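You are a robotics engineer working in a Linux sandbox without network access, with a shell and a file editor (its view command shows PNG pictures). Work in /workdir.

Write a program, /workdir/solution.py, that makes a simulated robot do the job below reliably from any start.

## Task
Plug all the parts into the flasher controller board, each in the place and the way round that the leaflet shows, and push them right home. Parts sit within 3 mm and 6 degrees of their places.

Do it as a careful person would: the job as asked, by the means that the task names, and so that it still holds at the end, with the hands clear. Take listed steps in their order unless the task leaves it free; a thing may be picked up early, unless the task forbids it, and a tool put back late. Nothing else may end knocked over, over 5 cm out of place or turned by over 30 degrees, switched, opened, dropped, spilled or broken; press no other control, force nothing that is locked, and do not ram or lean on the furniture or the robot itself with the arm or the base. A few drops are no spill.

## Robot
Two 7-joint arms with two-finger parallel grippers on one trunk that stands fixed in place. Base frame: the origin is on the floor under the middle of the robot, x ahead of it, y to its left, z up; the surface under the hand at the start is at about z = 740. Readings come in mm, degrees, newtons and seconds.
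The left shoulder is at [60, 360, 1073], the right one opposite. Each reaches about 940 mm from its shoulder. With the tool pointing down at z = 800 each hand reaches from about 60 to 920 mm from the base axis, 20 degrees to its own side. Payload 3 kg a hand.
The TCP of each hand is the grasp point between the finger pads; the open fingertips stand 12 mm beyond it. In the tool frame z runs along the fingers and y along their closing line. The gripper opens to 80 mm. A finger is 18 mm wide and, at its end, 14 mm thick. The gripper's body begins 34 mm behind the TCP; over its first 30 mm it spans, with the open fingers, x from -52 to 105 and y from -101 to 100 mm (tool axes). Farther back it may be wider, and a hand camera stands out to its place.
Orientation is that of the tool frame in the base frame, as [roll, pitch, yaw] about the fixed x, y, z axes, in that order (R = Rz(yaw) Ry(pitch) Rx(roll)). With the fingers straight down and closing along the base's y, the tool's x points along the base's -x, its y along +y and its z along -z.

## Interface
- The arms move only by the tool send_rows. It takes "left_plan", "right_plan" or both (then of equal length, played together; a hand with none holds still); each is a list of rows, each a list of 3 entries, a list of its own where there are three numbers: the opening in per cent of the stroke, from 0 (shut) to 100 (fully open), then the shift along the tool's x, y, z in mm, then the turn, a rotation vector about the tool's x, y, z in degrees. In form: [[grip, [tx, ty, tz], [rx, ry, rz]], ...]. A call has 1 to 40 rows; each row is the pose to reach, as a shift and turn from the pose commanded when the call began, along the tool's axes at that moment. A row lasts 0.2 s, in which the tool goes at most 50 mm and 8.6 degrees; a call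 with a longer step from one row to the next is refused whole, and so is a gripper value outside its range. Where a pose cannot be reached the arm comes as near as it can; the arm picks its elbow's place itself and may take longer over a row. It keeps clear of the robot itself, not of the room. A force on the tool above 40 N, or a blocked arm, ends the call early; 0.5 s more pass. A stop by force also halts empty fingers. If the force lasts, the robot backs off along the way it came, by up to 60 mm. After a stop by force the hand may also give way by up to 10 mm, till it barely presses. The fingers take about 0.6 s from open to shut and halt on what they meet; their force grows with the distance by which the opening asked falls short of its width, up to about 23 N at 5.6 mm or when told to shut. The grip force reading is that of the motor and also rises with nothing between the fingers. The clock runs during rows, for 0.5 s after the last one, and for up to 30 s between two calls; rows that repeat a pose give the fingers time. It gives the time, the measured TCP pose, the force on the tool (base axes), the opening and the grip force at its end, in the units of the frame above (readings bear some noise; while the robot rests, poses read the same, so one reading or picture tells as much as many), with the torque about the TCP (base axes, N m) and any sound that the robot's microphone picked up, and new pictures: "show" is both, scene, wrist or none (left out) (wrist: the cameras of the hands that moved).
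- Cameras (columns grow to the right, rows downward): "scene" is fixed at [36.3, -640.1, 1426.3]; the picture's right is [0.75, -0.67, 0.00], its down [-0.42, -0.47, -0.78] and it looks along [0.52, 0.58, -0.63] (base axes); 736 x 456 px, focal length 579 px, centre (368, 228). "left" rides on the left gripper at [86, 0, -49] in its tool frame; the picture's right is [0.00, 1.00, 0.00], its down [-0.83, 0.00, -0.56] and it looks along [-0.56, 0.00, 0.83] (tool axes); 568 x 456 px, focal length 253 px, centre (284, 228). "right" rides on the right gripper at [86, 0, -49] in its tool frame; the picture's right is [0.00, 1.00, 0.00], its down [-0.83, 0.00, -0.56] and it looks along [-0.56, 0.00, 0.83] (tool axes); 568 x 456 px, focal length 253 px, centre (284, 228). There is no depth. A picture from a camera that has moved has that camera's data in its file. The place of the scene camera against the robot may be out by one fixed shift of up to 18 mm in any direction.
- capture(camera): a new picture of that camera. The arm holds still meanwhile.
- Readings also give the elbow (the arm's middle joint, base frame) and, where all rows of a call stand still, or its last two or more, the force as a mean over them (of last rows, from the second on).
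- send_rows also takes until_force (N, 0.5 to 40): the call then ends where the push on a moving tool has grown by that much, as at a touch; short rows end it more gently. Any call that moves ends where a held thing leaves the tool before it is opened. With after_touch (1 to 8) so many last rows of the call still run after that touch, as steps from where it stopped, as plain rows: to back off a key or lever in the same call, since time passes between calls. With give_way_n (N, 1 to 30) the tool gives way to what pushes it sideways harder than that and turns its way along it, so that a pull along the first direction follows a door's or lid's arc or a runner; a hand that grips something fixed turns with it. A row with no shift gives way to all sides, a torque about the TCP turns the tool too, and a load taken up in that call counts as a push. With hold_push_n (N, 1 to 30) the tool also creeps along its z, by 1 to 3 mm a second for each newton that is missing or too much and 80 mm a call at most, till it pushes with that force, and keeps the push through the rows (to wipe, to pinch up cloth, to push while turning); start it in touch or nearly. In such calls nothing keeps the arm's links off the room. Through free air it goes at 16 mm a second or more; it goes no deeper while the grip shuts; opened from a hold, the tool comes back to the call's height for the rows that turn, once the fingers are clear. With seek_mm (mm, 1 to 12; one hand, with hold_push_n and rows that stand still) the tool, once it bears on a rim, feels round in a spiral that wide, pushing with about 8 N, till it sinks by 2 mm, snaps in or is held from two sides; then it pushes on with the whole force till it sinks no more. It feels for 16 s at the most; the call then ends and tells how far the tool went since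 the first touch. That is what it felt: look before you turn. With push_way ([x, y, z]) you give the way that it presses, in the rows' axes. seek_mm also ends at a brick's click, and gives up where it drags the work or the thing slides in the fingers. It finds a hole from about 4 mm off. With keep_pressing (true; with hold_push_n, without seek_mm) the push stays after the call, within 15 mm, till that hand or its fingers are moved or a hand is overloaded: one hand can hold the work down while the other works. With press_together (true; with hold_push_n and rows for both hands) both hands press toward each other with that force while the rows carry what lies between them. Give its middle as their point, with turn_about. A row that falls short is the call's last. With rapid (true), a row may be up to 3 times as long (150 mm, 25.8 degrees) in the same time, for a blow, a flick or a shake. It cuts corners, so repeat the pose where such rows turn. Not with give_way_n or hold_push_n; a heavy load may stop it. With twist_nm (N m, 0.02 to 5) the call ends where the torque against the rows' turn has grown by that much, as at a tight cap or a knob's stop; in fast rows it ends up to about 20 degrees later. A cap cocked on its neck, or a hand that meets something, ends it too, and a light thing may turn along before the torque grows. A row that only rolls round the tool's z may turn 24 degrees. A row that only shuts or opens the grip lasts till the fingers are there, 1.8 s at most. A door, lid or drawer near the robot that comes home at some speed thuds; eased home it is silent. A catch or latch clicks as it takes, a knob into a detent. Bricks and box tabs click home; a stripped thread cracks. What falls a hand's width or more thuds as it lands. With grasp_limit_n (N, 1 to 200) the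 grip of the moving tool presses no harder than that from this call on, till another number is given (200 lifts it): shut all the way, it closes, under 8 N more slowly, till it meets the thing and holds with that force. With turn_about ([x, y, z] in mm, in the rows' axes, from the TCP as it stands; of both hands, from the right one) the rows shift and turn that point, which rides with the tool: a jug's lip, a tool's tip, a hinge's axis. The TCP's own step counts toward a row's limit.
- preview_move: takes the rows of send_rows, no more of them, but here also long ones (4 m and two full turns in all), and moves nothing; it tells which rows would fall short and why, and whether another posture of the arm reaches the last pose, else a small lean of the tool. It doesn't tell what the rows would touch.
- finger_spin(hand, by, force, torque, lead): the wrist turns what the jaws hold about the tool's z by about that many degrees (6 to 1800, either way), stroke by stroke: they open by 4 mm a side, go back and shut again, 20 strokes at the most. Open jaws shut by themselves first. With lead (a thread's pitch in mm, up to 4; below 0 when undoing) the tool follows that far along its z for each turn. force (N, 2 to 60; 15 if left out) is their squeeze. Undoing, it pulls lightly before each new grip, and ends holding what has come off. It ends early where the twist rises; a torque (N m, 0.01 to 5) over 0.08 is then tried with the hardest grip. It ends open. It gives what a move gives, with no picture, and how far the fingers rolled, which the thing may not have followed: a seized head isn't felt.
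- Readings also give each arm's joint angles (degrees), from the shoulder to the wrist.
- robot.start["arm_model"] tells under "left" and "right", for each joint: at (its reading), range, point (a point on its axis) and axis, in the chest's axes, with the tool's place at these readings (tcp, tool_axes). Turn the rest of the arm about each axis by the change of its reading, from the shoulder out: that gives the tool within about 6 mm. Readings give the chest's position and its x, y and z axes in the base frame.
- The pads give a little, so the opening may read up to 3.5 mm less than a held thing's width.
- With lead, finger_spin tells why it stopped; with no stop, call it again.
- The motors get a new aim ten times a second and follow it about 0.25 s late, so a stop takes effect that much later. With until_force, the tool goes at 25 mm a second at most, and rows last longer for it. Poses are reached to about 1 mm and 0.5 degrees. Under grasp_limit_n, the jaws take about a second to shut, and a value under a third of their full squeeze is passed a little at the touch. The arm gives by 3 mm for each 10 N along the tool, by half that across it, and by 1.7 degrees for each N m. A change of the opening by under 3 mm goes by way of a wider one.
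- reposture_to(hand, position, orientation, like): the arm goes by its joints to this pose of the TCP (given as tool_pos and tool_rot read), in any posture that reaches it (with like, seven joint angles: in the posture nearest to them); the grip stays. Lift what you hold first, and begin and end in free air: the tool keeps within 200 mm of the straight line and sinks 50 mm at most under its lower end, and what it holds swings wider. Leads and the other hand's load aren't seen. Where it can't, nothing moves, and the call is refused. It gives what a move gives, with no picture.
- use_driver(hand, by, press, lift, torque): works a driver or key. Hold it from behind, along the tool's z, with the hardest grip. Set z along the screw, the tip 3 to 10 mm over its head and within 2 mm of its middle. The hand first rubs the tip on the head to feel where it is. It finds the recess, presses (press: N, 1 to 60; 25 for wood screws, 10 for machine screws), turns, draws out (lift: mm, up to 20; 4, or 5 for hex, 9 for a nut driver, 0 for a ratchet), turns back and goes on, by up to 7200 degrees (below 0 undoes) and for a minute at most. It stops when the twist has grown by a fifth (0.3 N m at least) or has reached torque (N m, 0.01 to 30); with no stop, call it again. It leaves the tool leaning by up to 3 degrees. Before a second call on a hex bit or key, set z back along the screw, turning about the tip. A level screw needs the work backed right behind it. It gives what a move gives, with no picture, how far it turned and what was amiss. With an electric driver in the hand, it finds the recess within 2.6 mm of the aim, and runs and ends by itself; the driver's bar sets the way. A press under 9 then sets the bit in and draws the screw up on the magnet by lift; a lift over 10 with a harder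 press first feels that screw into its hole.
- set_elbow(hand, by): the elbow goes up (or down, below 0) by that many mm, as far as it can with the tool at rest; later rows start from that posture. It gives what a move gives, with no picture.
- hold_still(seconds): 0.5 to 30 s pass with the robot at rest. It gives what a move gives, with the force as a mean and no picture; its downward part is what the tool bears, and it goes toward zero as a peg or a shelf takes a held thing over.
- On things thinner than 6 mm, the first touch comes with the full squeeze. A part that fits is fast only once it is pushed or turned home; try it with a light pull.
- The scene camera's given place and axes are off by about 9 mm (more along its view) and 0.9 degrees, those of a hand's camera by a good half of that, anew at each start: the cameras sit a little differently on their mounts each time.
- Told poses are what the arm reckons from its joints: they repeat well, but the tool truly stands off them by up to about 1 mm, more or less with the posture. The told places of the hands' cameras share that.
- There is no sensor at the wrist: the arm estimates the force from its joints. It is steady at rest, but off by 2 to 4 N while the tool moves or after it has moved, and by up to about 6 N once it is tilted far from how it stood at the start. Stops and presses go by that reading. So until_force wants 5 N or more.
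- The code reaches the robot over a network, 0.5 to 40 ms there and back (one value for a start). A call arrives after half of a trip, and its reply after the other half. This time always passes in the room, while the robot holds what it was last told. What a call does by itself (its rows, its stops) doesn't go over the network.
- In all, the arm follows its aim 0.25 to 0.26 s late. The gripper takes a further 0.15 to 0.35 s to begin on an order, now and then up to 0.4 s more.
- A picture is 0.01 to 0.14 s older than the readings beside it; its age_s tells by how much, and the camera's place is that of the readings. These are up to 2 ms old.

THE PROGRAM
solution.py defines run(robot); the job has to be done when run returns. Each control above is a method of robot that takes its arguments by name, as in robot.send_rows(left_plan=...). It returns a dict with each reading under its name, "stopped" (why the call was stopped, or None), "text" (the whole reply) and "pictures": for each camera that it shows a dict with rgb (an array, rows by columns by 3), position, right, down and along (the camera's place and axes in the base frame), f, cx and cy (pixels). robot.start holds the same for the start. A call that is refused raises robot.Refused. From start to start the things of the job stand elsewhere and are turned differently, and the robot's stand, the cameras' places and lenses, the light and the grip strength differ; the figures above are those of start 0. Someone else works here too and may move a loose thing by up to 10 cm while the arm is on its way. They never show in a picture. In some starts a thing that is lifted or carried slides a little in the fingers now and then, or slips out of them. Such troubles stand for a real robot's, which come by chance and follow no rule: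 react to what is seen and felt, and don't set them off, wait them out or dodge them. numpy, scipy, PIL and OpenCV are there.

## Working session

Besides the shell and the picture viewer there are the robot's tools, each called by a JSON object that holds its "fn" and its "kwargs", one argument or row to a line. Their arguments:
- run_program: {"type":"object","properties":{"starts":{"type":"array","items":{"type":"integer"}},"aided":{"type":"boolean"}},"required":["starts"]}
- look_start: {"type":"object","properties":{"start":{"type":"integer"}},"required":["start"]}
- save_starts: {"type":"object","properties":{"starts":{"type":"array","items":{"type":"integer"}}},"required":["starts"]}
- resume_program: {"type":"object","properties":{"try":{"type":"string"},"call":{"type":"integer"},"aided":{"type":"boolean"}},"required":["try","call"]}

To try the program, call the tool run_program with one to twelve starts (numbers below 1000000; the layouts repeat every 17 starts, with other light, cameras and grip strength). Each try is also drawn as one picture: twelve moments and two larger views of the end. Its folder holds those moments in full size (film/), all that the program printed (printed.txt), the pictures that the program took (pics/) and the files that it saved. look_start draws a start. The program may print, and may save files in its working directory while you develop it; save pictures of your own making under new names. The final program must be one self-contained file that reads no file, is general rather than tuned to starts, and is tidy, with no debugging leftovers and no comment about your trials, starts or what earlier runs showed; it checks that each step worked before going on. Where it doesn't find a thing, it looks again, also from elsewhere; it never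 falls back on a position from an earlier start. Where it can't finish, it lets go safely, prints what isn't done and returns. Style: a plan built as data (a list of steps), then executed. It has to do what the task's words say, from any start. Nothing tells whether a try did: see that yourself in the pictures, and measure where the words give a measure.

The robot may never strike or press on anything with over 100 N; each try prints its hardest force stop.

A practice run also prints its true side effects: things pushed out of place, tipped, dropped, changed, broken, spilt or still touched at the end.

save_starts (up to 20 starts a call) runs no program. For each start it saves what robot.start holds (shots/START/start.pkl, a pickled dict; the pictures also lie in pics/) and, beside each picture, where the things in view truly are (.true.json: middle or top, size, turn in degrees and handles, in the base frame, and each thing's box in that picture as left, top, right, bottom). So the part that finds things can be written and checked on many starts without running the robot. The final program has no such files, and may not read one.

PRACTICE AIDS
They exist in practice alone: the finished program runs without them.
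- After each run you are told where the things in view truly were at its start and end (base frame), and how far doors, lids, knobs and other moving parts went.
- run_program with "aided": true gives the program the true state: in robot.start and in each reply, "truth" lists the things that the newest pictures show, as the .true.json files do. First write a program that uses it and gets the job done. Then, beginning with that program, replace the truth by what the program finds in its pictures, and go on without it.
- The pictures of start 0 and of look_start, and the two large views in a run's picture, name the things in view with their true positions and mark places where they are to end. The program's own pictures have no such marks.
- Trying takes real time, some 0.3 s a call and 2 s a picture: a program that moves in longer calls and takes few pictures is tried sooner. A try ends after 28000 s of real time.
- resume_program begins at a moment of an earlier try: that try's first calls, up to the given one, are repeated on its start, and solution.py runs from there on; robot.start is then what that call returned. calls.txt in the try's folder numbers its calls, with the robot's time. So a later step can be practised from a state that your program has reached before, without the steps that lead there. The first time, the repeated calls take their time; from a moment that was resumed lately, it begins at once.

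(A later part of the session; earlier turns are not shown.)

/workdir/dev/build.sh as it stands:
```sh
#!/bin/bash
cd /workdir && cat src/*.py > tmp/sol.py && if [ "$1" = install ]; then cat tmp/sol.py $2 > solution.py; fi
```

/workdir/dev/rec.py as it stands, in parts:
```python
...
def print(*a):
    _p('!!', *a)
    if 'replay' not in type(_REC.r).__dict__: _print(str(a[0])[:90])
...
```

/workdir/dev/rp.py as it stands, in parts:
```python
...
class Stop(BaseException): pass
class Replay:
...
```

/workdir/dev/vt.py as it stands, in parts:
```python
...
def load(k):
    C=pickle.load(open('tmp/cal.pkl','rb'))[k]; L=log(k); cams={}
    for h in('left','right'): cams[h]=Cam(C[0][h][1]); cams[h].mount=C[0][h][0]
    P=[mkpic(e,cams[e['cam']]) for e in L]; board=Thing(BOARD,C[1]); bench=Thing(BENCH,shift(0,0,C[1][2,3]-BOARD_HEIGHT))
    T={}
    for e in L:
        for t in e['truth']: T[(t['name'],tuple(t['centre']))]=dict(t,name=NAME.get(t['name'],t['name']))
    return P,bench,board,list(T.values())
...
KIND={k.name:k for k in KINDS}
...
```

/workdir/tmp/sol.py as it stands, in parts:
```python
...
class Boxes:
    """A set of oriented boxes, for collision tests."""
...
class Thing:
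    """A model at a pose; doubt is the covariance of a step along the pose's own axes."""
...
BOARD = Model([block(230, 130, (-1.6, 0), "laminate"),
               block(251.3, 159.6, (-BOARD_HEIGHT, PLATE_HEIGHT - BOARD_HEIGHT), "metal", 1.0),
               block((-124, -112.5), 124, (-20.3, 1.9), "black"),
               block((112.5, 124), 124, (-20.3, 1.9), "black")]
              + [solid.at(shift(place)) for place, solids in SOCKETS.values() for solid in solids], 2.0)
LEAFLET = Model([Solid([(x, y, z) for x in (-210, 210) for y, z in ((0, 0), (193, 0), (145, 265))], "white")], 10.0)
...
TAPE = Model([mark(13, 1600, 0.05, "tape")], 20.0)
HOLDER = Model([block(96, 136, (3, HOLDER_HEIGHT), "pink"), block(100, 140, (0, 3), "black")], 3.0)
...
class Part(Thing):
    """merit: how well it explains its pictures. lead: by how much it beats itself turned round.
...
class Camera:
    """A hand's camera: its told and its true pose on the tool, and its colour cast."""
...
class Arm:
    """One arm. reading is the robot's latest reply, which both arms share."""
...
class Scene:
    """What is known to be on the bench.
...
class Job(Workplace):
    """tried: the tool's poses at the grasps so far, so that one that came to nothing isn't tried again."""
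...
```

```bash
cd /workdir; cat src/j_job*; cat dev/rec.py dev/drop.py
```

```text
# ----------------------------------------------------------------------------------------------
# The job
# ----------------------------------------------------------------------------------------------

@dataclass(frozen=True)
class Step:
    kind: Kind
    socket: str

    def __str__(self):
        return f"{self.kind.name} into {self.socket}"


PLAN = [
    Step(ORANGE_PLUG, "12 V IN"), Step(GREEN_PLUG, "LAMP 1"), Step(GREEN_PLUG, "LAMP 2"), Step(GREEN_PLUG, "LAMP 3"),
    Step(CARD, "TIMER"), Step(RELAY, "RELAY 1"), Step(RELAY, "RELAY 2"), Step(RELAY, "RELAY 3"),
    Step(KNOB, "RATE"), Step(BUZZER, "BUZZER"),
    Step(BLUE_FUSE, "FUSE 3"), Step(YELLOW_FUSE, "FUSE 2"), Step(RED_FUSE, "FUSE 1"),
]

TOUCH, PUSH = 6.0, 23.0
# How a held part may be off: across the camera's sight, slid down, and slid round the fingers' closing line.
OFFSETS = ((-2, 0, 0), (2, 0, 0), *itertools.product([0], (0, 3.5, 6, 8.5), (0, 12, -12, 24, -24)))


def found_in_hand(part, picture, others):
    """A held part where a picture from that hand shows it: about where it should be, unless it has clearly slid."""
    pivot, rivals = picture.tool @ shift(0, 0, 7), []
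    sight = unit(part.centre - picture.eye)
    sideways, shows_height = unit(np.cross(sight, pivot[:3, 1])), sight[2] > -0.93
    for across, drop, swing in OFFSETS if shows_height else OFFSETS[:3]:
        where = shift(across * sideways - drop * Z) @ pivot @ turn(Y, swing) @ inverse(pivot) @ part.pose
        sigmas = (0.5, 0.05, 0.5, 0.7, 4 if drop or swing else 1.5, 0.7)
        rival = fit(part.at(where, doubt_of(where, sigmas, pivot)), [picture], others, (3, 2, 1.5))
        merit = 0.5 * agreement(rival, [picture], others) + 0.75 * edge_support(rival, [picture], others)
        rivals.append((merit - 0.07 * bool(drop or swing) - 0.004 * (abs(across) + drop) - 0.002 * abs(swing), rival))
    return max(rivals, key=lambda pair: pair[0])[1]


class Job(Workplace):
    """tried: the tool's poses at the grasps so far, so that one that came to nothing isn't tried again."""

    def __init__(self, robot, plan):
        super().__init__(robot, [step.kind for step in plan])
        self.tried = []

    def choose(self, step):
        """A part for a step and its next move, or None."""
        home = self.scene.home(step.socket)
        for part in sorted((part for part in self.scene.loose if part.kind is step.kind),
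                           key=lambda part: distance(part.pose, home)):
            if part.kind is BUZZER and part.upright and not part.blades_seen:
                part = self.find_blades(part)
            move = Planner(self.scene, self.arms, part, step.socket, self.tried).next_move()
            if move:
                return part, move
        return None

    def take(self, part, move):
        arm, grasp = move.arm, move.grasp
        self.set_out(move.course)
        arm.opening = grasp.opening
        self.go_over(arm, grasp.pick, left_out=part)
        seen = self.look_at(arm, part)
        change = step_between(part.pose, seen.pose)
        if np.linalg.norm(change[3:]) > 20 or seen.blades_seen != part.blades_seen:
            raise Trouble("it doesn't lie as it did")
        swing = rotation_vector(seen.pose @ inverse(part.pose))[2]
        pick = shift(*seen.centre[:2], 0) @ turn(Z, swing) @ shift(*-part.centre[:2], 0) @ grasp.pick
        self.tried.append(grasp.pick)
        arm.move_to(raised(pick, HOVER - 15))
        if arm.feel(raised(pick, -4 * grasp.grounded), TOUCH, slowly=10):
            if not grasp.grounded or arm.tool[2, 3] > pick[2, 3] + 2.5:
                raise Trouble("the fingers met something")
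            arm.move([raised(arm.tool, 1.0 if abs(tool_tilt(pick)) < 10 else 0.3)] * 2)
        held = pinched(inverse(arm.tool) @ seen.pose, grasp.hold)
        arm.grip(0)
        if abs(arm.width - grasp.width) > 3.5:
            raise Trouble(f"the fingers shut to {arm.width:.1f} mm")
        self.forget(seen)
        arm.load = Load(seen.at(held), arm.width, arm.tool)
        arm.move_to(hover_over(arm.tool))

    def carry_to(self, arm, goal):
        """Brings the load over a goal, finds how it sits in the fingers, and gives the picture."""
        load = arm.load
        self.go_over(arm, load.tool_for(goal))
        if arm.lost_load:
            raise Trouble("it slipped out of the fingers")
        picture = arm.picture()
        load.part = load.part.at(inverse(picture.tool) @ found_in_hand(arm.held, picture, self.scene.things()).pose)
        if not has_room(load.tool_for(goal), finger_boxes(round(load.width)), self.scene):
            raise Trouble("it has turned in the fingers")
        return picture

    def lower(self, arm, put):
        """Lowers the load until it rests."""
        arm.move_to(raised(put, HOVER - 15))
        if arm.feel(raised(put, -2.5), TOUCH - 1, slowly=8):
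            arm.move([raised(arm.tool, 0.3)])

    def let_go(self, arm):
        arm.load = None
        arm.grip(arm.width + RELEASE)
        arm.move_to(hover_over(arm.tool))

    def set_down(self, arm, goal):
        self.carry_to(arm, goal)
        self.lower(arm, arm.load.tool_for(goal))
        aside = arm.held.centre - apply(goal, arm.load.part.model.centre)
        part = self.note(replace(arm.held, pose=shift(*aside[:2], 0) @ goal, blades_seen=False).settled_on(self.scene.level))
        self.let_go(arm)
        self.look_at(arm, part)

    def push_in(self, arm, goal):
        """Feels the load into its socket and pushes it home. Tells whether it snapped in."""
        put, depth = arm.load.tool_for(goal), arm.load.part.kind.depth
        arm.move_to(raised(put, HOVER - 15))
        arm.sounds = ""
        arm.feel(raised(put, -2), TOUCH + 2, slowly=depth + 6)
        height = arm.tool[2, 3] - put[2, 3]
        if height > depth - 1.4 and "snap" not in arm.sounds:
            arm.seek(PUSH, 3)
        else:
            arm.feel(raised(arm.tool, -height - 12), PUSH, slowly=25)
        return "snap" in arm.sounds

    def plug_in(self, arm, step, goal):
        """Tries the load in its socket: as the board was found, then as the last picture shows it, then turned a little."""
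        for by_picture, way in ((False, 0), (True, 0), (False, 1), (False, -1))[:4 if step.kind is BUZZER else 3]:
            picture = self.carry_to(arm, goal)
            correction = picture.tool @ inverse(self.registered(picture, [arm.held]).tool)
            aim = goal @ turn(Z, 11 * way * (step.kind is BUZZER))
            if self.push_in(arm, correction @ aim if by_picture else aim):
                self.let_go(arm)
                return self.check_seat(arm, step, goal)
            arm.move_to(raised(arm.tool, 25))
        raise Trouble("it doesn't go in")

    def seat_of(self, arm, kind, goal):
        """A part as the hand above its socket sees it there, and whether it is right home."""
        home, pictures, others = Part(kind.model, goal, kind=kind, lead=1.0), [], self.scene.things()
        for picture in self.views_of(arm, home.centre):
            pictures.append(self.registered(picture, [home]))
            snug = fitted(loosened(home, (0.4, 0.4, 0.4, 0.7, 0.7, 0.7)), pictures, others)
            loose = max((fitted(loosened(home.at(raised(goal, height)), (1.5, 1.5, 2.5, 4, 4, 4)), pictures, others)
                         for height in (0, 4, 8)), key=lambda part: part.merit)
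            for part in (loose, snug):
                miss = step_between(goal, part.pose)
                if (np.linalg.norm(miss[:3]) < 1.8 and np.linalg.norm(miss[3:]) < 5
                        and part.merit > max(loose.merit - 0.06, SURE - 0.05)):
                    return part, True
        return loose, False

    def press_on(self, part):
        """Presses on the top of a part with the shut fingers, and gives the arm that did."""
        top = np.r_[part.centre[:2], apply(part.pose, part.model.corners)[:, 2].max()]
        tools = [(0, tool_pose(top + (FINGERTIP + 1) * Z, yaw)) for yaw in range(0, 360, 30)]
        found = self.best_visit(tools, finger_boxes(0), self.arms)
        if not found:
            raise Trouble("there is no room to press on it")
        arm, tool = found
        arm.grip(0)
        self.go_over(arm, tool)
        arm.feel(raised(tool, -part.kind.depth - 8), PUSH, slowly=20)
        arm.move_to(hover_over(tool))
        return arm

    def check_seat(self, arm, step, goal):
        """Enters a part as plugged in, if it is right home or can be pressed home."""
        part, at_home = self.seat_of(arm, step.kind, goal)
        miss = step_between(goal, part.pose)
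        if not at_home and part.merit > SURE and math.hypot(*miss[:2]) < 2 and np.linalg.norm(miss[3:]) < 20:
            part, at_home = self.seat_of(self.press_on(part), step.kind, goal)
        if not at_home:
            self.leads.append(part.centre)
            if part.merit > SURE:
                self.note(part)
            raise Trouble("it doesn't sit right")
        self.scene.placed[step.socket] = step.kind

    def put_back(self, arm):
        """Lowers a load with the hand as it was at the pick: where it came from or, if that was the board, on a spot."""
        scene, pick = self.scene, arm.load.pick
        if height_under([scene.board], [pick[:3, 3]])[0] > scene.level:
            height = pick[2, 3] + scene.level - arm.fingers.at(pick).lowest + 1
            tools = [(-number, shift(*spot[:2], height) @ turn(Z, yaw) @ pose(pick[:3, :3]))
                     for number, spot in enumerate(scene.spots(pick[:3, 3], scene.obstacles())) for yaw in range(0, 360, 45)]
            pick = (self.best_visit(tools, arm.fingers, [arm]) or (arm, pick))[1]
        self.go_over(arm, pick)
        self.lower(arm, pick)

    def free_hands(self):
        """Puts a load back or, failing that, down where it is, and lifts the hands clear."""
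        for arm in self.arms:
            if arm.load:
                arm.grip(0)
                try:
                    if not arm.lost_load:
                        self.put_back(arm)
                except Trouble:
                    arm.feel(raised(arm.tool, self.scene.level - arm.fingers.at(arm.tool).lowest - 2), TOUCH)
                self.leads.append(arm.held.centre)
                arm.load = None
            if arm.opening == 0:
                arm.grip(arm.width + RELEASE)
            if arm.tool[2, 3] < self.scene.level + 80:
                arm.move_to(hover_over(arm.tool))

    def recover(self, trouble):
        """After a trouble: frees the hands, and finds again what has gone missing."""
        with contextlib.suppress(Trouble):
            self.free_hands()
            if isinstance(trouble, BoardMoved):
                self.survey()
            elif self.leads:
                self.search()

    def carry_out(self, step):
        """Works on a step until it is done; raises Trouble when there is nothing more to try."""
        for _ in range(8):
            try:
                part, move = self.choose(step) or (None, None)
                if not move:
                    break
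                self.take(part, move)
                if move.plugs_in:
                    return self.plug_in(move.arm, step, move.goal)
                self.set_down(move.arm, move.goal)
            except Trouble as trouble:
                print(f"{step}: {trouble}")
                self.recover(trouble)
        raise Trouble("no way is left to get the part in")

    def work_through(self, plan):
        """Does the steps in order, and gives those it had to leave. The bench is surveyed anew before one is left."""
        left, surveyed = [], False
        for step in plan:
            for _ in range(3):
                try:
                    if not surveyed:
                        self.survey()
                    self.carry_out(step)
                    surveyed = True
                    break
                except Trouble as trouble:
                    print(f"{step}: {trouble}")
                    surveyed = False
            else:
                left.append(step)
                self.needed.remove(step.kind)
                if len(left) > 2:
                    return left + plan[plan.index(step) + 1:]
        return left


def run(robot):
    job = Job(robot, PLAN)
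    left = job.work_through(PLAN)
    with contextlib.suppress(Trouble):
        job.free_hands()
        job.park(*job.arms)
    print(f"Not done: {'; '.join(map(str, left))}" if left else "All the parts are plugged in.")


# ---- DEV ONLY: recording ----
import pickle, traceback, time as _time
class _Rec:
    def __init__(s, r):
        s.r, s.start, s.Refused, s.log, s.n = r, r.start, r.Refused, [], 0
        s.log.append(('start', {}, s.strip(r.start)))
    def strip(s, reply):
        out = dict(reply)
        out['pictures'] = {c: {k: v for k, v in p.items() if k != 'rgb'} for c, p in (reply.get('pictures') or {}).items()}
        return out
    def __getattr__(s, name):
        def call(**kw):
            s.n += 1
            try: reply = getattr(s.r, name)(**kw)
            except s.Refused as e:
                s.log.append((name, kw, str(e))); raise
            s.log.append((name, kw, s.strip(reply)))
            return reply
        return call
_REC = None
_EVENTS = []
def _ev(tag, **data):
    _EVENTS.append((_REC.n if _REC else 0, tag, data))
def _wrap(cls, name, after=None):
    f = getattr(cls, name)
    def g(self, *a, **k):
        n0 = _REC.n
        r = f(self, *a, **k)
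        if after: after(self, r, n0, *a, **k)
        return r
    setattr(cls, name, g)
_LINES = []
_print = print
def _p(*a):
    _LINES.append(' '.join(map(str, (f'[{_REC.n}]', *a))))
    if 'replay' in type(_REC.r).__dict__: _print(_LINES[-1], flush=True)
def print(*a):
    _p('!!', *a)
    if 'replay' not in type(_REC.r).__dict__: _print(str(a[0])[:90])
def _desc(m):
    put = m.goal @ inverse(m.grasp.held)
    return f"{m.arm.name[0]}{'>' if m.plugs_in else '~'}({tool_yaw(m.grasp.pick):.0f},{tool_tilt(m.grasp.pick):.0f}|{tool_yaw(put):.0f},{tool_tilt(put):.0f} w{m.grasp.width:.0f}+{m.grasp.opening-m.grasp.span:.0f})"
_wrap(Job, 'choose', lambda s, r, n, step: _p(step.socket, 'NONE') if r is None else (_ev('choose', socket=step.socket, pose=r[0].pose, goal=r[1].goal), _p(step.socket, r[0].centre.round(), f'up {r[0].pose[2,2]:.1f}', _desc(r[1]))))
_wrap(Job, 'take_stock', lambda s, r, n, *a: _p('stock', len(s.scene.loose), ' '.join(f'{p.merit:.2f}' for p in s.scene.loose), [k.name for k in s.missing()]))
_wrap(Job, 'look_for_missing', lambda s, r, n, pics: _p('  looked', len(pics), 'missing', [k.name for k in s.missing()], 'last', s.scene.loose and (s.scene.loose[-1].kind.name, s.scene.loose[-1].centre.round(), round(s.scene.loose[-1].merit, 2))))
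_wrap(Job, 'look_at', lambda s, r, n, arm, part: _p(f'  look {(r.centre-part.centre).round(1)} merit {r.merit:.2f} lead {r.lead:.1f} calls {_REC.n-n}'))
_wrap(Job, 'find_blades', lambda s, r, n, b: (_ev('blades', pose=r.pose), _p(f'  blades {bearing(r.pose[:3,0]):.0f} {r.blades_seen} calls {_REC.n-n}', [(t['yaw']) for t in s.arms[0].reading.get('truth') or [] if t['name'] == 'buzzer'])))
_wrap(Job, 'seat_of', lambda s, r, n, arm, kind, goal: _p(f'  seat {r[1]} {step_between(goal, r[0].pose).round(1)} merit {r[0].merit:.2f} calls {_REC.n-n}'))
_wrap(Job, 'push_in', lambda s, r, n, arm, goal: _p(f'  push {r} off {(arm.tool - arm.load.tool_for(goal))[:3,3].round(1)} {arm.sounds}', 'seek' * ('seek_mm' in _REC.log[-1][1])))
_oc = Job.carry_to
def _carry(s, arm, goal):
    before = arm.load.part.pose; c = arm.load.part.model.centre
    try: return _oc(s, arm, goal)
    finally:
        if _REC.log[-1][0] == 'capture':
            now = arm.load.part.pose; _ev('carried', held=now, before=before, kind=arm.load.part.kind.name)
            t = [apply(inverse(arm.tool), t['centre']) for t in _REC.log[-1][2].get('truth') or []]; t = [(x - apply(now, c)).round(1) for x in t if np.linalg.norm(x - apply(now, c)) < 20]
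            _p(f'  held {(apply(now, c) - apply(before, c)).round(1)} {rotation_vector(now @ inverse(before)).round(1)} true', *t)
Job.carry_to = _carry
_wrap(Job, 'put_back', lambda s, r, n, arm: _p('  put back at', arm.tool[:3,3].round()))
_wrap(Job, 'press_on', lambda s, r, n, part: _p('  pressed'))
_run = run
def run(robot):
    global _REC
    np.set_printoptions(suppress=True, precision=2, linewidth=170)
    _REC = _Rec(robot)
    try: _run(_REC)
    except Exception: traceback.print_exc(); _p('!! CRASH', traceback.format_exc())
    finally:
        if 'replay' not in type(robot).__dict__: pickle.dump((_REC.log, _EVENTS), open('rec.pkl', 'wb')); open('log.txt', 'w').write('\n'.join(_LINES) + '\n')

# ---- DEV ONLY: lets parts go on the way, to try the recovery ----
_DROP = dict(armed=False, done=set(), rng=None)
_oc2 = Job.carry_to
def _carry2(s, arm, goal):
    if _DROP['rng'] is None: _DROP['rng'] = np.random.default_rng(int(abs(s.scene.board.pose[:2, 3].sum()) * 1000))
    key = len(s.scene.placed); kind = arm.load.part.kind
    if key not in _DROP['done']:
        _DROP['done'].add(key); _DROP['armed'] = _DROP['rng'].random() < (0.9 if kind is CARD else 0.5)
    try: return _oc2(s, arm, goal)
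    finally: _DROP['armed'] = False
Job.carry_to = _carry2
_om = Arm.move
def _move2(arm, path):
    if not (_DROP['armed'] and arm.load and len(path) > 2): return _om(arm, path)
    _DROP['armed'] = False; k = int(_DROP['rng'].integers(1, len(path)))
    _om(arm, path[:k]); arm.grip(arm.width + 8); arm.grip(0); _p('  DROP', arm.load.part.kind.name, arm.tool[:3, 3].round())
    raise Trouble('dropped for practice')
Arm.move = _move2
```

```bash
cd /workdir; for s in 18 22; do echo == $s; grep -n -A14 'DROP timer' runs/014_start$s/log.txt | cut -c1-200 | head -70; done; echo; tail -30 runs/014_start22/log.txt | cut -c1-200
```

```text
== 18
34:[148]   DROP timer card [ 701. -167.  841.]
35-[148] !! timer card into TIMER: dropped for practice
36-[156]   looked 3 missing [] last ('timer card', array([ 629., -176.,  761.]), np.float64(0.77))
37-[156] TIMER [ 629. -176.  761.] up 0.1 r~(-269,-0|0,-4 w40+9)
38-[160]   look [-0.7  0.6 -0.3] merit 0.79 lead 3.4 calls 1
39-[166]   held [ 0.5  0.1 -0.4] [-0.9  0.6  0.1] true [ 0.4 -0.7  0.5]
40-[172]   look [ 0.  -0.2 -0.3] merit 0.87 lead 3.7 calls 1
41-[172] TIMER [534. -82. 743.] up 0.0 r~(-0,-0|0,-5 w40+9)
42-[176]   look [-0.   0.1  0.3] merit 0.86 lead 3.7 calls 1
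43-[182]   held [ 0.1  0.2 -0.5] [-0.1  0.2 -0.2] true [ 0.2 -0.7  0.6]
44-[188]   look [ 0.8 -0.3  0.3] merit 0.84 lead 3.7 calls 1
45-[188] TIMER [535. -67. 743.] up 0.0 r~(-1,-0|-0,-5 w40+9)
46-[192]   look [-0.6  0.1  0. ] merit 0.85 lead 3.7 calls 1
47-[198]   held [-0.1 -0.  -0.3] [0.2 0.2 0. ] true [ 0.6 -0.3  0.7]
48-[204]   look [-0.6  0.9 -0.1] merit 0.84 lead 3.7 calls 1
== 22
39:[170]   DROP timer card [ 604. -128.  846.]
40-[170] !! timer card into TIMER: dropped for practice
41-[178]   looked 3 missing [] last ('timer card', array([ 599., -124.,  744.]), np.float64(0.77))
42-[178] TIMER NONE
43-[178] !! timer card into TIMER: no way is left to get the part in
44-[211]   looked 14 missing ['yellow fuse'] last ('buzzer', array([422., -86., 752.]), np.float64(0.68))
45-[211] stock 8 0.97 0.86 0.79 0.78 0.71 0.70 0.69 0.68 ['yellow fuse']
46-[217]   looked 3 missing ['yellow fuse'] last ('buzzer', array([422., -86., 752.]), np.float64(0.68))
47-[225]   looked 3 missing ['yellow fuse'] last ('buzzer', array([422., -86., 752.]), np.float64(0.68))
48-[233]   looked 3 missing ['yellow fuse'] last ('buzzer', array([422., -86., 752.]), np.float64(0.68))
49-[239]   looked 3 missing ['yellow fuse'] last ('buzzer', array([422., -86., 752.]), np.float64(0.68))
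50-[243]   looked 2 missing ['yellow fuse'] last ('buzzer', array([422., -86., 752.]), np.float64(0.68))
51-[247]   looked 2 missing ['yellow fuse'] last ('buzzer', array([422., -86., 752.]), np.float64(0.68))
52-[253]   looked 3 missing [] last ('yellow fuse', array([ 581., -129.,  742.]), np.float64(0.6))
53-[253] TIMER NONE

[291]   looked 3 missing ['yellow fuse'] last ('relay', array([673., 163., 759.]), np.float64(0.58))
[299]   looked 3 missing ['yellow fuse'] last ('relay', array([673., 163., 759.]), np.float64(0.58))
[307]   looked 3 missing ['yellow fuse'] last ('relay', array([673., 163., 759.]), np.float64(0.58))
[313]   looked 3 missing ['yellow fuse'] last ('relay', array([673., 163., 759.]), np.float64(0.58))
[317]   looked 2 missing ['yellow fuse'] last ('relay', array([673., 163., 759.]), np.float64(0.58))
[321]   looked 2 missing ['yellow fuse'] last ('relay', array([673., 163., 759.]), np.float64(0.58))
[327]   looked 3 missing [] last ('yellow fuse', array([ 581., -128.,  742.]), np.float64(0.58))
[327] TIMER NONE
[327] !! timer card into TIMER: no way is left to get the part in
[359]   looked 14 missing ['yellow fuse'] last ('relay', array([674., 165., 759.]), np.float64(0.57))
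[359] stock 7 0.98 0.77 0.76 0.71 0.70 0.69 0.57 ['yellow fuse']
[365]   looked 3 missing ['yellow fuse'] last ('relay', array([674., 165., 759.]), np.float64(0.57))
[373]   looked 3 missing ['yellow fuse'] last ('relay', array([674., 165., 759.]), np.float64(0.57))
[381]   looked 3 missing ['yellow fuse'] last ('relay', array([674., 165., 759.]), np.float64(0.57))
[387]   looked 3 missing ['yellow fuse'] last ('relay', array([674., 165., 759.]), np.float64(0.57))
[391]   looked 2 missing ['yellow fuse'] last ('relay', array([674., 165., 759.]), np.float64(0.57))
[395]   looked 2 missing ['yellow fuse'] last ('relay', array([674., 165., 759.]), np.float64(0.57))
[401]   looked 3 missing ['yellow fuse'] last ('relay', array([674., 165., 759.]), np.float64(0.57))
[407]   looked 3 missing ['yellow fuse'] last ('relay', array([674., 165., 759.]), np.float64(0.57))
[415]   looked 3 missing ['yellow fuse'] last ('relay', array([674., 165., 759.]), np.float64(0.57))
[419]   looked 2 missing ['yellow fuse'] last ('relay', array([674., 165., 759.]), np.float64(0.57))
[425]   looked 3 missing ['yellow fuse'] last ('relay', array([674., 165., 759.]), np.float64(0.57))
[431]   looked 3 missing ['yellow fuse'] last ('relay', array([674., 165., 759.]), np.float64(0.57))
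[434] !! relay into RELAY 1: the left arm was held up: out of reach
[435] !! relay into RELAY 1: the left arm was held up: out of reach
[436] !! relay into RELAY 1: the left arm was held up: out of reach
[437] !! relay into RELAY 2: the left arm was held up: out of reach
[438] !! relay into RELAY 2: the left arm was held up: out of reach
[439] !! relay into RELAY 2: the left arm was held up: out of reach
[440] !! Not done: timer card into TIMER; relay into RELAY 1; relay into RELAY 2; relay into RELAY 3; knob into RATE; buzzer into BUZZER; blue fuse into FUSE 3; yellow fuse into FUSE 2; red fuse into 
```

```bash
cd /workdir; cat dev/calls.py dev/pv.py dev/t12.py dev/q.py dev/mc.py
```

```text
import sys,pickle,numpy as np
np.set_printoptions(suppress=True)
log,ev=pickle.load(open(f'/workdir/runs/{sys.argv[1]}/rec.pkl','rb'))
a,b=int(sys.argv[2]),int(sys.argv[3]); W=int(sys.argv[4]) if len(sys.argv)>4 else 30
for n in range(a,min(b+1,len(log))):
    nm,kw,r=log[n]
    if isinstance(r,str): print(n,nm,'REFUSED',r); continue
    if nm=='capture':
        h=kw['camera']; p=log[[k for k in range(n) if log[k][0]!='capture'][-1]][2][h+'_tool_pos']
        print(n,'capture',h,[(t['name'],t['centre'],t['yaw'],t['tilt']) for t in r.get('truth') or [] if np.linalg.norm(np.array(t['centre'])-p)<(int(sys.argv[5]) if len(sys.argv)>5 else 30) and 'board' not in t['name'] and 'socket' not in t['name']]); continue
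    h='left' if 'left_plan' in kw or kw.get('hand')=='left' else 'right'
    if nm=='reposture_to': print(n,h[0],'reposture',r[h+'_tool_pos'],r['stopped']); continue
    rows=kw.get(h+'_plan',[[0,[0]*3]])
    extra=[l for l in r['text'].split('\n') if not l.startswith(('left','right','time_s','chest','heard','stopped','done','Done'))]
    print(n,h[0],r['time_s'],len(rows),'g%.0f'%rows[-1][0],{k[:5]:(np.round(v,1).tolist()) for k,v in kw.items() if 'plan' not in k and 'way' not in k} or '',r[h+'_tool_pos'],np.round(r[h+'_tool_rot']),'F',r[h+'_wrist_force'],'w',r[h+'_width'],r.get('heard') or '',(r['stopped'] or '')[:W])
# pv.py RUN scale x0,y0,x1,y1 calls... : crops of recorded pictures
import sys,glob,pickle,cv2,numpy as np
run=sys.argv[1]; sc=float(sys.argv[2]); x0,y0,x1,y1=map(int,sys.argv[3].split(','))
log,_=pickle.load(open(f'/workdir/runs/{run}/rec.pkl','rb'))
files=dict(zip([n for n,e in enumerate(log) if e[0]=='capture'],sorted((f for f in glob.glob(f'/workdir/runs/{run}/pics/*.png') if '/000_' not in f),key=lambda f:int(f.split('/')[-1].split('_')[0]))))
ims=[]
for n in map(int,sys.argv[4:]):
    im=cv2.resize(cv2.imread(files[n])[y0:y1,x0:x1],None,fx=sc,fy=sc,interpolation=cv2.INTER_CUBIC); cv2.putText(im,str(n),(4,14),0,0.5,(0,255,255),1); ims.append(im)
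k=max(1,min(len(ims),int(1400//ims[0].shape[1])))
while len(ims)%k: ims.append(ims[0]*0)
cv2.imwrite('/workdir/tmp/pv.png',np.vstack([np.hstack(ims[i:i+k]) for i in range(0,len(ims),k)]))
from vt import *
ORDER=[(ORANGE_PLUG,'12 V IN')]+[(GREEN_PLUG,f'LAMP {k}') for k in(1,2,3)]+[(CARD,'TIMER')]+[(RELAY,f'RELAY {k}') for k in(1,2,3)]+[(KNOB,'RATE'),(BUZZER,'BUZZER'),(BLUE_FUSE,'FUSE 3'),(YELLOW_FUSE,'FUSE 2'),(RED_FUSE,'FUSE 1')]
class R: pass
def setup(k):
    P,bench,board,T=load(k)
    F,parts=pickle.load(open(f'tmp/found{k}.pkl','rb')); fit_=[Thing(HOLDER if h else LEAFLET,w) for h,l,w in F if h or l]; loose=[Part(KIND[n].model,w,None,KIND[n]) for n,w,*_ in parts]
    B,free=map_clutter(P,bench,[board]+fit_+loose); sc=Scene(board,{},fit_,loose,B,free)
    r=R(); r.start=start(k); rd=dict(r.start); arms=[Arm(r,h,rd) for h in('left','right')]
    return sc,arms
def desc(m):
    put=m.goal@inverse(m.grasp.held)
    return f"{m.arm.name[0]}{'>' if m.plugs_in else '~'}({tool_yaw(m.grasp.pick):.0f},{tool_tilt(m.grasp.pick):.0f}|{tool_yaw(put):.0f},{tool_tilt(put):.0f} w{m.grasp.width:.0f}+{m.grasp.opening-m.grasp.span:.0f} {m.grasp.worth:.0f})"
def job(k):
    sc,arms=setup(k); txt=f'{k}:'; t0=time.time()
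    for kind,socket in ORDER:
        c=[p for p in sc.loose if p.kind is kind]
        if not c: txt+=f' {kind.name} unseen;'; continue
        part=min(c,key=lambda p:distance(p.pose,sc.home(socket))); line=''; t1=time.time(); odd=part.pose[2,2]<.9 and 'fuse' not in kind.name
        for n in range(3):
            part.blades_seen=part.upright; m=Planner(sc,arms,part,socket,[]).next_move()
            if not m: line+=' NONE'; odd=True; break
            line+=' '+desc(m)
            if m.plugs_in: break
            odd|=n>0 or 'fuse' not in kind.name; sc.loose.remove(part); part=part.at(m.goal).settled_on(sc.level); sc.loose.append(part)
        sc.loose.remove(part); sc.placed[socket]=kind
        if odd or len(sys.argv)==2 or m.grasp.opening-m.grasp.width<5: txt+=f'\n   {kind.name}{part.centre.round() if "NONE" in line else ""}{line} {time.time()-t1:.0f}s'
    return txt+f'\n   total {time.time()-t0:.0f}s'
if __name__=='__main__':
    from multiprocessing import Pool
    with Pool(2) as pool:
        for txt in pool.imap(job,[int(a) for a in sys.argv[1:]] or range(17)): print(txt,flush=True)
# helper: replay to a call and hand back the job
from rp import *
import io, contextlib
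def cache(run):
    of=sol.find_parts
    def cached(kinds,pictures,others,wanted):
        f=f'tmp/cache_{run}.pkl'; big=len(pictures)>8 and not getattr(cached,'used',0)
        if big: cached.used=1
        if big and os.path.exists(f): return [Part(KIND[n].model,w,d,KIND[n],m,l) for n,w,d,m,l in pickle.load(open(f,'rb'))]
        r=of(kinds,pictures,others,wanted)
        if big: pickle.dump([(p.kind.name,p.pose,p.doubt,p.merit,p.lead) for p in r],open(f,'wb'))
        return r
    sol.find_parts=cached
    return of
def pic_at(job,R,n):
    h=R.log[n][1]['camera']; arm=job.arms[h=='right']; shot=R.shot(n,h)
    w=R.log[[k for k in range(n) if R.log[k][0]!='capture'][-1]][2][h+'_width']
    return Picture(shot,arm.camera,told_pose(shot)@inverse(arm.camera.told),w)
def upto(run,n,quiet=True,rec=True):
    J={}
    init=sol.Job.__init__
    def spy(s,*a): init(s,*a); J['job']=s
    sol.Job.__init__=spy
    R=Replay(run,n)
    with contextlib.redirect_stdout(io.StringIO() if quiet else sys.stdout):
        try: sol.run(R)
        except Stop: pass
    sol.Job.__init__=init
    return J['job'],R
def joints(run):
    log,_=pickle.load(open(f'runs/{run}/rec.pkl','rb'))
    for n,(nm,kw,r) in enumerate(log):
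        if nm=='send_rows':
            h='left' if 'left_plan' in kw else 'right'
            if len(kw[h+'_plan'])>8 and 'until_force' not in kw: print(n,h[0],np.round(r[h+'_tool_pos']),np.round(r[h+'_tool_rot']),np.round(r[h+'_joint angles']))
# Monte-Carlo: a part is put somewhere at random; does the planner find a way?
from t12 import *
import t12
def case(seed):
    rng=np.random.default_rng(seed); k=seed%17
    if k not in CACHE: CACHE.clear(); CACHE[k]=setup(k)
    sc0,arms=CACHE[k]; sc=copy.copy(sc0); sc.loose=list(sc0.loose); sc.placed={}
    idx=rng.choice(eval(os.environ.get('IDX','range(13)')))
    for kind,socket in ORDER[:idx+1]:
        c=[p for p in sc.loose if p.kind is kind]
        if not c: return None
        part=min(c,key=lambda p:distance(p.pose,sc.home(socket))); sc.loose.remove(part)
        if socket!=ORDER[idx][1]: sc.placed[socket]=kind
    obst=sc.obstacles(); mode=MODE
    for _ in range(3000):
        rest=kind.rests[rng.integers(len(kind.rests))] if rng.random()<.6 else kind.rests[0 if kind is not CARD else 1]
        if 'REST' in os.environ: rest=kind.rests[int(os.environ['REST'])]
        if kind is CARD and rest is kind.rests[0]: continue
        if 'fuse' in kind.name: rest=kind.rests[0]
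        a=rng.random()*2*np.pi
        if mode=='moved': xy=part.centre[:2]+rng.uniform(30,100)*np.array([np.cos(a),np.sin(a)])
        else: u=rng.random(); xy=part.centre[:2]*u+(1-u)*sc.home(socket)[:2,3]+rng.normal(0,20,2)
        z=height_under([t for t in sc.things() if t.model is not TAPE],[np.r_[xy,0]])[0]
        if z>sc.level+(1 if mode=='moved' else 27): continue
        new=part.at(shift(*xy,z)@turn(Z,rng.uniform(0,360))@rest)
        cell=np.int32((xy-(150,-850))/8)
        if new.at(raised(new.pose,.6)).boxes.gap(obst)>0.3 and sc.free[cell[1],cell[0]]: break
    else: return None
    part=new; sc.loose.append(part); line=f'{seed} L{k} {kind.name} board{apply(inverse(sc.board.pose),part.centre).round()} up{part.pose[2,:3].round(1)} gap{part.at(raised(part.pose,.6)).boxes.gap(obst):.0f}:'; t1=time.time(); ok=False
    for n in range(5):
        part.blades_seen=part.upright; m=Planner(sc,arms,part,socket,[]).next_move()
        if not m: line+=' NONE'; break
        line+=' '+desc(m)+('L' if m.grasp.hold is kind.lengthwise else '')
        if m.plugs_in: ok=True; break
        sc.loose.remove(part); part=part.at(m.goal).settled_on(sc.level); sc.loose.append(part)
    return ok,n+1,time.time()-t1,line
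CACHE={}
if __name__=='__main__':
    MODE=sys.argv[1]; seeds=sorted(range(int(sys.argv[2]),int(sys.argv[3])),key=lambda s:s%17)
    from multiprocessing import Pool
    with Pool(2) as pool: res=[r for r in pool.map(case,seeds,chunksize=max(1,len(seeds)//17)) if r]
    for r in res:
        if not r[0] or r[1]>3 or ')L' in r[3]: print(r[3][:200],f'{r[2]:.0f}s')
    print(len(res),'ok',sum(r[0] for r in res),'moves',np.bincount([r[1] for r in res if r[0]]),'time mean/max',np.mean([r[2] for r in res]).round(1),round(max(r[2] for r in res)))
```

```bash
cd /workdir; sed -n 48,75p runs/014_start18/log.txt | cut -c1-150; echo; grep -A16 'DROP timer' runs/014_start24/log.txt | cut -c1-150; echo; for s in 17 19 20 21 23 25 26; do grep -A12 'DROP timer' runs/014_start$s/log.txt | grep -E 'TIMER|DROP|push' | cut -c1-110; echo; done; cat dev/rp.py
```

```text
[204]   look [-0.6  0.9 -0.1] merit 0.84 lead 3.7 calls 1
[204] TIMER [533. -65. 743.] up 0.0 r~(-180,-0|-0,5 w40+9)
[208]   look [-2.  -0.4  0.4] merit 0.79 lead 3.3 calls 1
[215]   held [ 0.7  0.3 -0. ] [-0.  -0.2 -0.3] true [ 0.9 -0.6  0.4]
[221]   look [-1.  -0.1  0.6] merit 0.83 lead 3.5 calls 1
[221] TIMER [533. -66. 743.] up 0.0 r~(-0,-0|-0,5 w40+9)
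[225]   look [-0.1 -0.1 -0.1] merit 0.84 lead 3.7 calls 1
[232]   held [ 0.2  0.1 -0.4] [-0.4  0.3  0.3] true [ 0.  -0.2  1.3]
[238]   look [ 0.3 -0.5  0.3] merit 0.81 lead 3.5 calls 1
[238] TIMER [534. -66. 743.] up 0.0 r~(-0,-15|0,-11 w40+9)
[242]   look [-0.6 -0.1 -0. ] merit 0.73 lead 3.6 calls 1
[249]   held [ 0.1  0.2 -0.1] [ 0.6 -0.8 -0.2] true [-1.  -0.6  1.5]
[255]   look [ 0.4 -0.6  0.3] merit 0.79 lead 3.7 calls 1
[255] TIMER [535. -66. 743.] up 0.0 r~(0,-15|-0,-10 w40+9)
[259]   look [ 0.2  0.  -0.3] merit 0.75 lead 3.7 calls 1
[265]   held [-0.5  0.1 -0.9] [ 1.5 -0.7 -0.8] true [-0.1  0.1  0.6]
[271]   look [-0.6 -0.4  0.6] merit 0.85 lead 3.8 calls 1
[271] !! timer card into TIMER: no way is left to get the part in
[305]   looked 14 missing [] last ('buzzer', array([488.,   8., 752.]), np.float64(0.75))
[305] stock 9 1.03 0.89 0.87 0.86 0.86 0.83 0.80 0.76 0.75 []
[305] TIMER [534. -66. 743.] up 0.1 r~(-1,15|0,18 w40+9)
[309]   look [ 0.  -0.6 -0. ] merit 0.83 lead 3.5 calls 1
[316]   held [ 0.1 -0.  -0.5] [ 0.1  0.6 -0.1] true [-0.6 -0.6  1.6]
[322]   look [-0.3  0.1  0.4] merit 0.76 lead 3.4 calls 1
[322] TIMER [534. -66. 743.] up 0.0 r~(-0,15|0,20 w40+9)
[326]   look [-0.3 -0.1  0.1] merit 0.77 lead 3.5 calls 1
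[333]   held [ 0.3  0.2 -0.2] [-0.1  0.9 -0.3] true [ 0.2 -0.5  0.9]
[339]   look [-0.2 -0.5  0.5] merit 0.73 lead 3.5 calls 1

[151]   DROP timer card [ 775. -273.  840.]
[151] !! timer card into TIMER: dropped for practice
[157]   looked 2 missing [] last ('timer card', array([ 758., -280.,  760.]), np.float64(0.72))
[157] TIMER [ 758. -280.  760.] up 0.1 r~(1,-0|45,2 w40+9)
[161]   look [ 0.7 -0.2  0.3] merit 0.84 lead 3.4 calls 1
[167]   held [-0.  -0.5 -0.6] [-0.3  0.2 -0.9] true [0.  1.9 1.5]
[173]   look [-0.8  0.8  0.3] merit 0.81 lead 3.7 calls 1
[173] TIMER [ 565. -161.  743.] up 0.0 r~(45,-0|45,5 w40+9)
[177]   look [0.  0.1 0.1] merit 0.86 lead 3.8 calls 1
[183]   held [-0.  -0.7 -0.1] [-0.3  0.2 -0.4] true [0.2 2.4 0.7]
[189]   look [-1.4  0.7  0.3] merit 0.81 lead 3.7 calls 1
[189] TIMER [ 564. -161.  743.] up 0.0 r~(45,15|45,20 w40+9)
[193]   look [-0.1 -0.  -0.2] merit 0.81 lead 3.6 calls 1
[200]   held [-0.1 -0.4 -0.8] [-1.6  0.1 -1.2] true [0.2 1.4 1.1]
[206]   look [-1.1  0.3  0.3] merit 0.79 lead 3.6 calls 1
[206] TIMER [ 565. -162.  743.] up 0.0 r~(44,-0|45,5 w40+9)
[210]   look [0.3 0.4 0.2] merit 0.85 lead 3.8 calls 1

[254]   DROP timer card [ 551. -200.  848.]
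[254] !! timer card into TIMER: dropped for practice
[262] TIMER [ 478. -284.  760.] up 0.0 r>(-238,-30|0,58 w40+9)
[276]   push True off [ 3.2  0.1 -3.1] snap 
[296]   push True off [ 0.4 -0.6 -0.5] snap 

[166]   DROP timer card [536.  60. 854.]
[166] !! timer card into TIMER: dropped for practice
[176] TIMER [535.  52. 797.] up 0.9 l>(-89,-0|-90,-23 w5+9)
[192]   push True off [-0.4  0.7  2.1] snap seek
[208]   push True off [0.3 0.8 0.2] snap 

[264]   DROP timer card [ 689. -160.  853.]
[264] !! timer card into TIMER: dropped for practice
[272] TIMER [ 659. -248.  759.] up -0.0 r>(-20,-40|-180,51 w28+4)
[287]   push True off [ -1.5  -0.4 -15.6] snap seek

[171]   DROP timer card [592.  41. 852.]
[171] !! timer card into TIMER: dropped for practice
[181] TIMER [570.  42. 771.] up 0.4 l>(-178,-27|-0,38 w40+9)
[195]   push False off [ 3.2 -0.4 -2.3]  
[202]   push False off [ 3.  -1.1 -3.1]  
[209]   push False off [ 2.  -0.4 -2.1]  
[210] !! timer card into TIMER: it doesn't go in

[167]   DROP timer card [570. -91. 837.]
[167] !! timer card into TIMER: dropped for practice
[175] TIMER [550. -93. 760.] up 0.1 r~(0,-0|45,4 w40+9)
[191] TIMER [390. -35. 743.] up 0.0 l>(-135,50|-180,-38 w40+9)
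[206]   push True off [ 3.4  0.5 -0.7] snap 

[271]   DROP timer card [542.  42. 853.]
[271] !! timer card into TIMER: dropped for practice
[279] TIMER [530.  34. 776.] up -0.5 l~(6,-30|-45,4 w40+9)
[295] TIMER [374.  62. 744.] up 0.0 r>(-225,42|-180,-46 w40+9)
[310]   push True off [ 2.4 -0.6 -0.6] snap 


# replay a recorded run offline:  python3 rp.py 008_start0 [stop_at_call]
from vt import *
import glob
class Stop(BaseException): pass
class Replay:
    replay=True
    class Refused(Exception): pass
    def __init__(s,run,stop=10**9):
        s.dir='runs/'+run; s.log,s.events=pickle.load(open(s.dir+'/rec.pkl','rb')); s.n=0; s.start=s.log[0][2]; s.stop=stop
        s.files=dict(zip([n for n,e in enumerate(s.log) if e[0]=='capture'],sorted((f for f in glob.glob(s.dir+'/pics/*.png') if '/000_' not in f),key=lambda f:int(f.split('/')[-1].split('_')[0]))))
    def shot(s,n,c): return dict(s.log[n][2]['pictures'][c],rgb=cv2.imread(s.files[n])[...,::-1].copy())
    def __getattr__(s,name):
        def call(**kw):
            s.n+=1
            if s.n>s.stop or s.n>=len(s.log): raise Stop()
            nm,k,reply=s.log[s.n]
            if nm!=name: print('DIVERGED at',s.n,nm,name); raise Stop()
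            if isinstance(reply,str): raise s.Refused(reply)
            return dict(reply,pictures={c:s.shot(s.n,c) for c in reply['pictures']})
        return call
if __name__=='__main__':
    exec(open('dev/rec.py').read(),sol.__dict__)
    try: sol.run(Replay(sys.argv[1],*map(int,sys.argv[2:])))
    except Stop: pass
```

```bash
cd /workdir; cat dev/vt.py | head -60; cat > dev/d1.py <<'EOF'
# state of a drop run at a call, pickled for later
from q import *
import dill_free as df
EOF
cat > dev/state.py <<'EOF'
# state.py RUN call [drop]: replays a run up to a call and keeps the scene for offline planning
from q import *
def dump(job,f):
    sc=job.scene; nm=lambda t:'H' if t.model is HOLDER else 'L' if t.model is LEAFLET else 'T'
    pickle.dump(dict(board=sc.board.pose,placed={s:k.name for s,k in sc.placed.items()},fit=[(nm(t),t.pose) for t in sc.fittings],
      loose=[(p.kind.name,p.pose,p.doubt,p.merit,p.lead,p.blades_seen) for p in sc.loose],clutter=(sc.clutter.centres,sc.clutter.axes,sc.clutter.halves),free=sc.free,
      start=job.arms[0].robot.start,reading={k:v for k,v in job.arms[0].reading.items() if k!='pictures'},cams=[(a.camera.told,a.camera.mount,a.camera.tint) for a in job.arms],tried=job.tried),open(f,'wb'))
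class R0: pass
def state(run,n):
    d=pickle.load(open(f'/workdir/tmp/state_{run}_{n}.pkl','rb')); M=dict(H=HOLDER,L=LEAFLET,T=TAPE)
    sc=Scene(Thing(BOARD,d['board']),{s:KIND[k] for s,k in d['placed'].items()},[Thing(M[m],w) for m,w in d['fit']],[Part(KIND[n].model,w,db,KIND[n],m,l,b) for n,w,db,m,l,b in d['loose']],Boxes(*d['clutter']),d['free'])
    r=R0(); r.start=d['start']; rd=dict(r.start); arms=[Arm(r,h,rd) for h in('left','right')]; rd.update(d['reading'])
    for a,(t,m,c) in zip(arms,d['cams']): a.camera=Camera(t,m,c)
    return sc,arms,d['tried']
if __name__=='__main__':
    run=sys.argv[1]; ns=sorted(map(int,sys.argv[2].split(',')))
    exec(open('dev/rec.py').read()+(open('dev/drop.py').read() if len(sys.argv)>3 else ''),sol.__dict__)
    J={}; init=sol.Job.__init__
    def spy(s,*a): init(s,*a); J['job']=s
    sol.Job.__init__=spy
    R=Replay(run,ns[-1]); oc=sol.Job.choose
    def choose(s,step):
        if R.n in ns: dump(s,f'tmp/state_{run}_{R.n}.pkl'); sys.stderr.write(f'dumped {R.n}\n')
        if R.n>=ns[-1]: raise Stop()
        return oc(s,step)
    sol.Job.choose=choose
    with contextlib.redirect_stdout(io.StringIO()):
        try: sol.run(R)
        except Stop: pass
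    print('ended at',R.n)
EOF
rm dev/d1.py; dev/build.sh; (time timeout 560 python3 dev/state.py 014_start18 172 d) 2>&1 | tail -5 &
(timeout 560 python3 dev/state.py 014_start24 173 d) 2>&1 | tail -3; wait
```

```text
import sys, os, pickle, time, subprocess
os.environ["OMP_NUM_THREADS"]=os.environ["OPENBLAS_NUM_THREADS"]="1"
os.chdir('/workdir'); subprocess.run(['dev/build.sh']); sys.path[:0]=['tmp','dev']
import sol
from sol import *
from data import *
np.set_printoptions(suppress=True,precision=2,linewidth=170)
def told(p): return pose(np.array([p['right'],p['down'],p['along']]).T,p['position'])
def ortho(T):
    T=T.copy(); T[:3,:3]=Rotation.from_matrix(T[:3,:3]).as_matrix(); return T
NOM=pose(np.array([[0,1,0],[-math.cos(math.radians(34.2)),0,-math.sin(math.radians(34.2))],[-math.sin(math.radians(34.2)),0,math.cos(math.radians(34.2))]]).T,(86,0,-49))
class Cam:
    def __init__(s,tint=(1,1,1)): s.mount=NOM.copy(); s.told=NOM.copy(); s.pad_point=None; s.tint=np.array(tint,np.float32)
def mkpic(e,cam):
    return Picture(e['pic'],cam,ortho(told(e['pic']))@inverse(NOM),e['state'][e['cam']+'_width'])
def overlay(pic,things,others=(),sc=3,crop=None,found=False,raw=True):
    im=np.ascontiguousarray(pic.raw[...,::-1]) if raw else np.clip(pic.colours[...,::-1],0,255).astype(np.uint8)
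    if crop is None: crop=(0,0,*pic.size)
    elif isinstance(crop,(int,float)):
        c=pic.project(things[0].centre).astype(int); crop=(c[0]-crop,c[1]-crop,c[0]+crop,c[1]+crop)
    x0,y0,x1,y1=map(int,crop)
    im=cv2.warpAffine(im,np.float32([[sc,0,(0.5-x0)*sc-0.5],[0,sc,(0.5-y0)*sc-0.5]]),(int((x1-x0)*sc),int((y1-y0)*sc)),flags=cv2.INTER_CUBIC)
    for t in things:
        e=visible_edges(pic,t,[o for o in list(others)+list(things) if o is not t and not (o.model is t.model and distance(o.pose,t.pose)<8)])
        if not len(e.points): continue
        for p in e.pixels: cv2.circle(im,tuple(np.int32(((p-(x0,y0)+.5)*sc-.5)*8)),6,(255,0,255),-1,cv2.LINE_AA,3)
        if found:
            o,c=find_edges(pic,e,2)
            for p,cc in zip(e.pixels+o[:,None]*e.across,c):
                if cc>.1: cv2.circle(im,tuple(np.int32(((p-(x0,y0)+.5)*sc-.5)*8)),4,(255,255,0),-1,cv2.LINE_AA,3)
    return np.ascontiguousarray(im[::-1,::-1])
def sheet(ims,cols,out='tmp/a.png',labels=None):
    H=max(i.shape[0] for i in ims);W=max(i.shape[1] for i in ims)
    ims=[cv2.copyMakeBorder(i,0,H-i.shape[0],0,W-i.shape[1],0) for i in ims]
    for i,l in zip(ims,labels or []): cv2.putText(i,str(l),(3,13),0,0.45,(0,255,255),1)
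    while len(ims)%cols: ims.append(ims[0]*0)
    cv2.imwrite(out,np.vstack([np.hstack(ims[i:i+cols]) for i in range(0,len(ims),cols)]))
TABLE=Thing(BENCH,shift(0,0,740))
SHOW=np.array([c[:3] for c in PALETTE.values()],np.uint8); SHOW[MATERIAL['unknown']]=(255,0,255); SHOW[MATERIAL['metal']]=(0,255,255); SHOW[MATERIAL['grey']]=(90,60,120)
def labels(p):
    l=likelihoods(p.features).argmax(2); im=SHOW[l][...,::-1].copy(); im[cv2.resize(p.clear,None,fx=4,fy=4)[:456,:568]<.5]//=3
    return np.ascontiguousarray(im[::-1,::-1])
NAME={'orange terminal plug':'orange plug','green terminal plug':'green plug','black knob':'knob'}
def load(k):
    C=pickle.load(open('tmp/cal.pkl','rb'))[k]; L=log(k); cams={}
    for h in('left','right'): cams[h]=Cam(C[0][h][1]); cams[h].mount=C[0][h][0]
    P=[mkpic(e,cams[e['cam']]) for e in L]; board=Thing(BOARD,C[1]); bench=Thing(BENCH,shift(0,0,C[1][2,3]-BOARD_HEIGHT))
    T={}
    for e in L:
        for t in e['truth']: T[(t['name'],tuple(t['centre']))]=dict(t,name=NAME.get(t['name'],t['name']))
    return P,bench,board,list(T.values())
def compare(parts,T):
    names={k.name for k in KINDS}; out=[]; used=set()
    for t in T:
        if t['name'] not in names: continue
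        c=[p for p in parts if p.kind.name==t['name'] and np.linalg.norm(p.centre-t['centre'])<12]
        if not c: out.append((t,None,None,None,None)); continue
        p=c[0]; used.add(id(p)); per=360/len(p.kind.turns)
        dy=0 if p.kind in(KNOB,BUZZER) or abs(p.pose[2,0])>.9 else (bearing(p.pose[:3,0])-t['yaw']+per/2)%per-per/2
        out.append((t,p,p.centre-t['centre'],dy,angle_between(p.pose[:3,2],Z)-t['tilt']))
NameError: name 'np' is not defined

real	0m0.063s
user	0m0.042s
sys	0m0.008s
dumped 173
ended at 173
```

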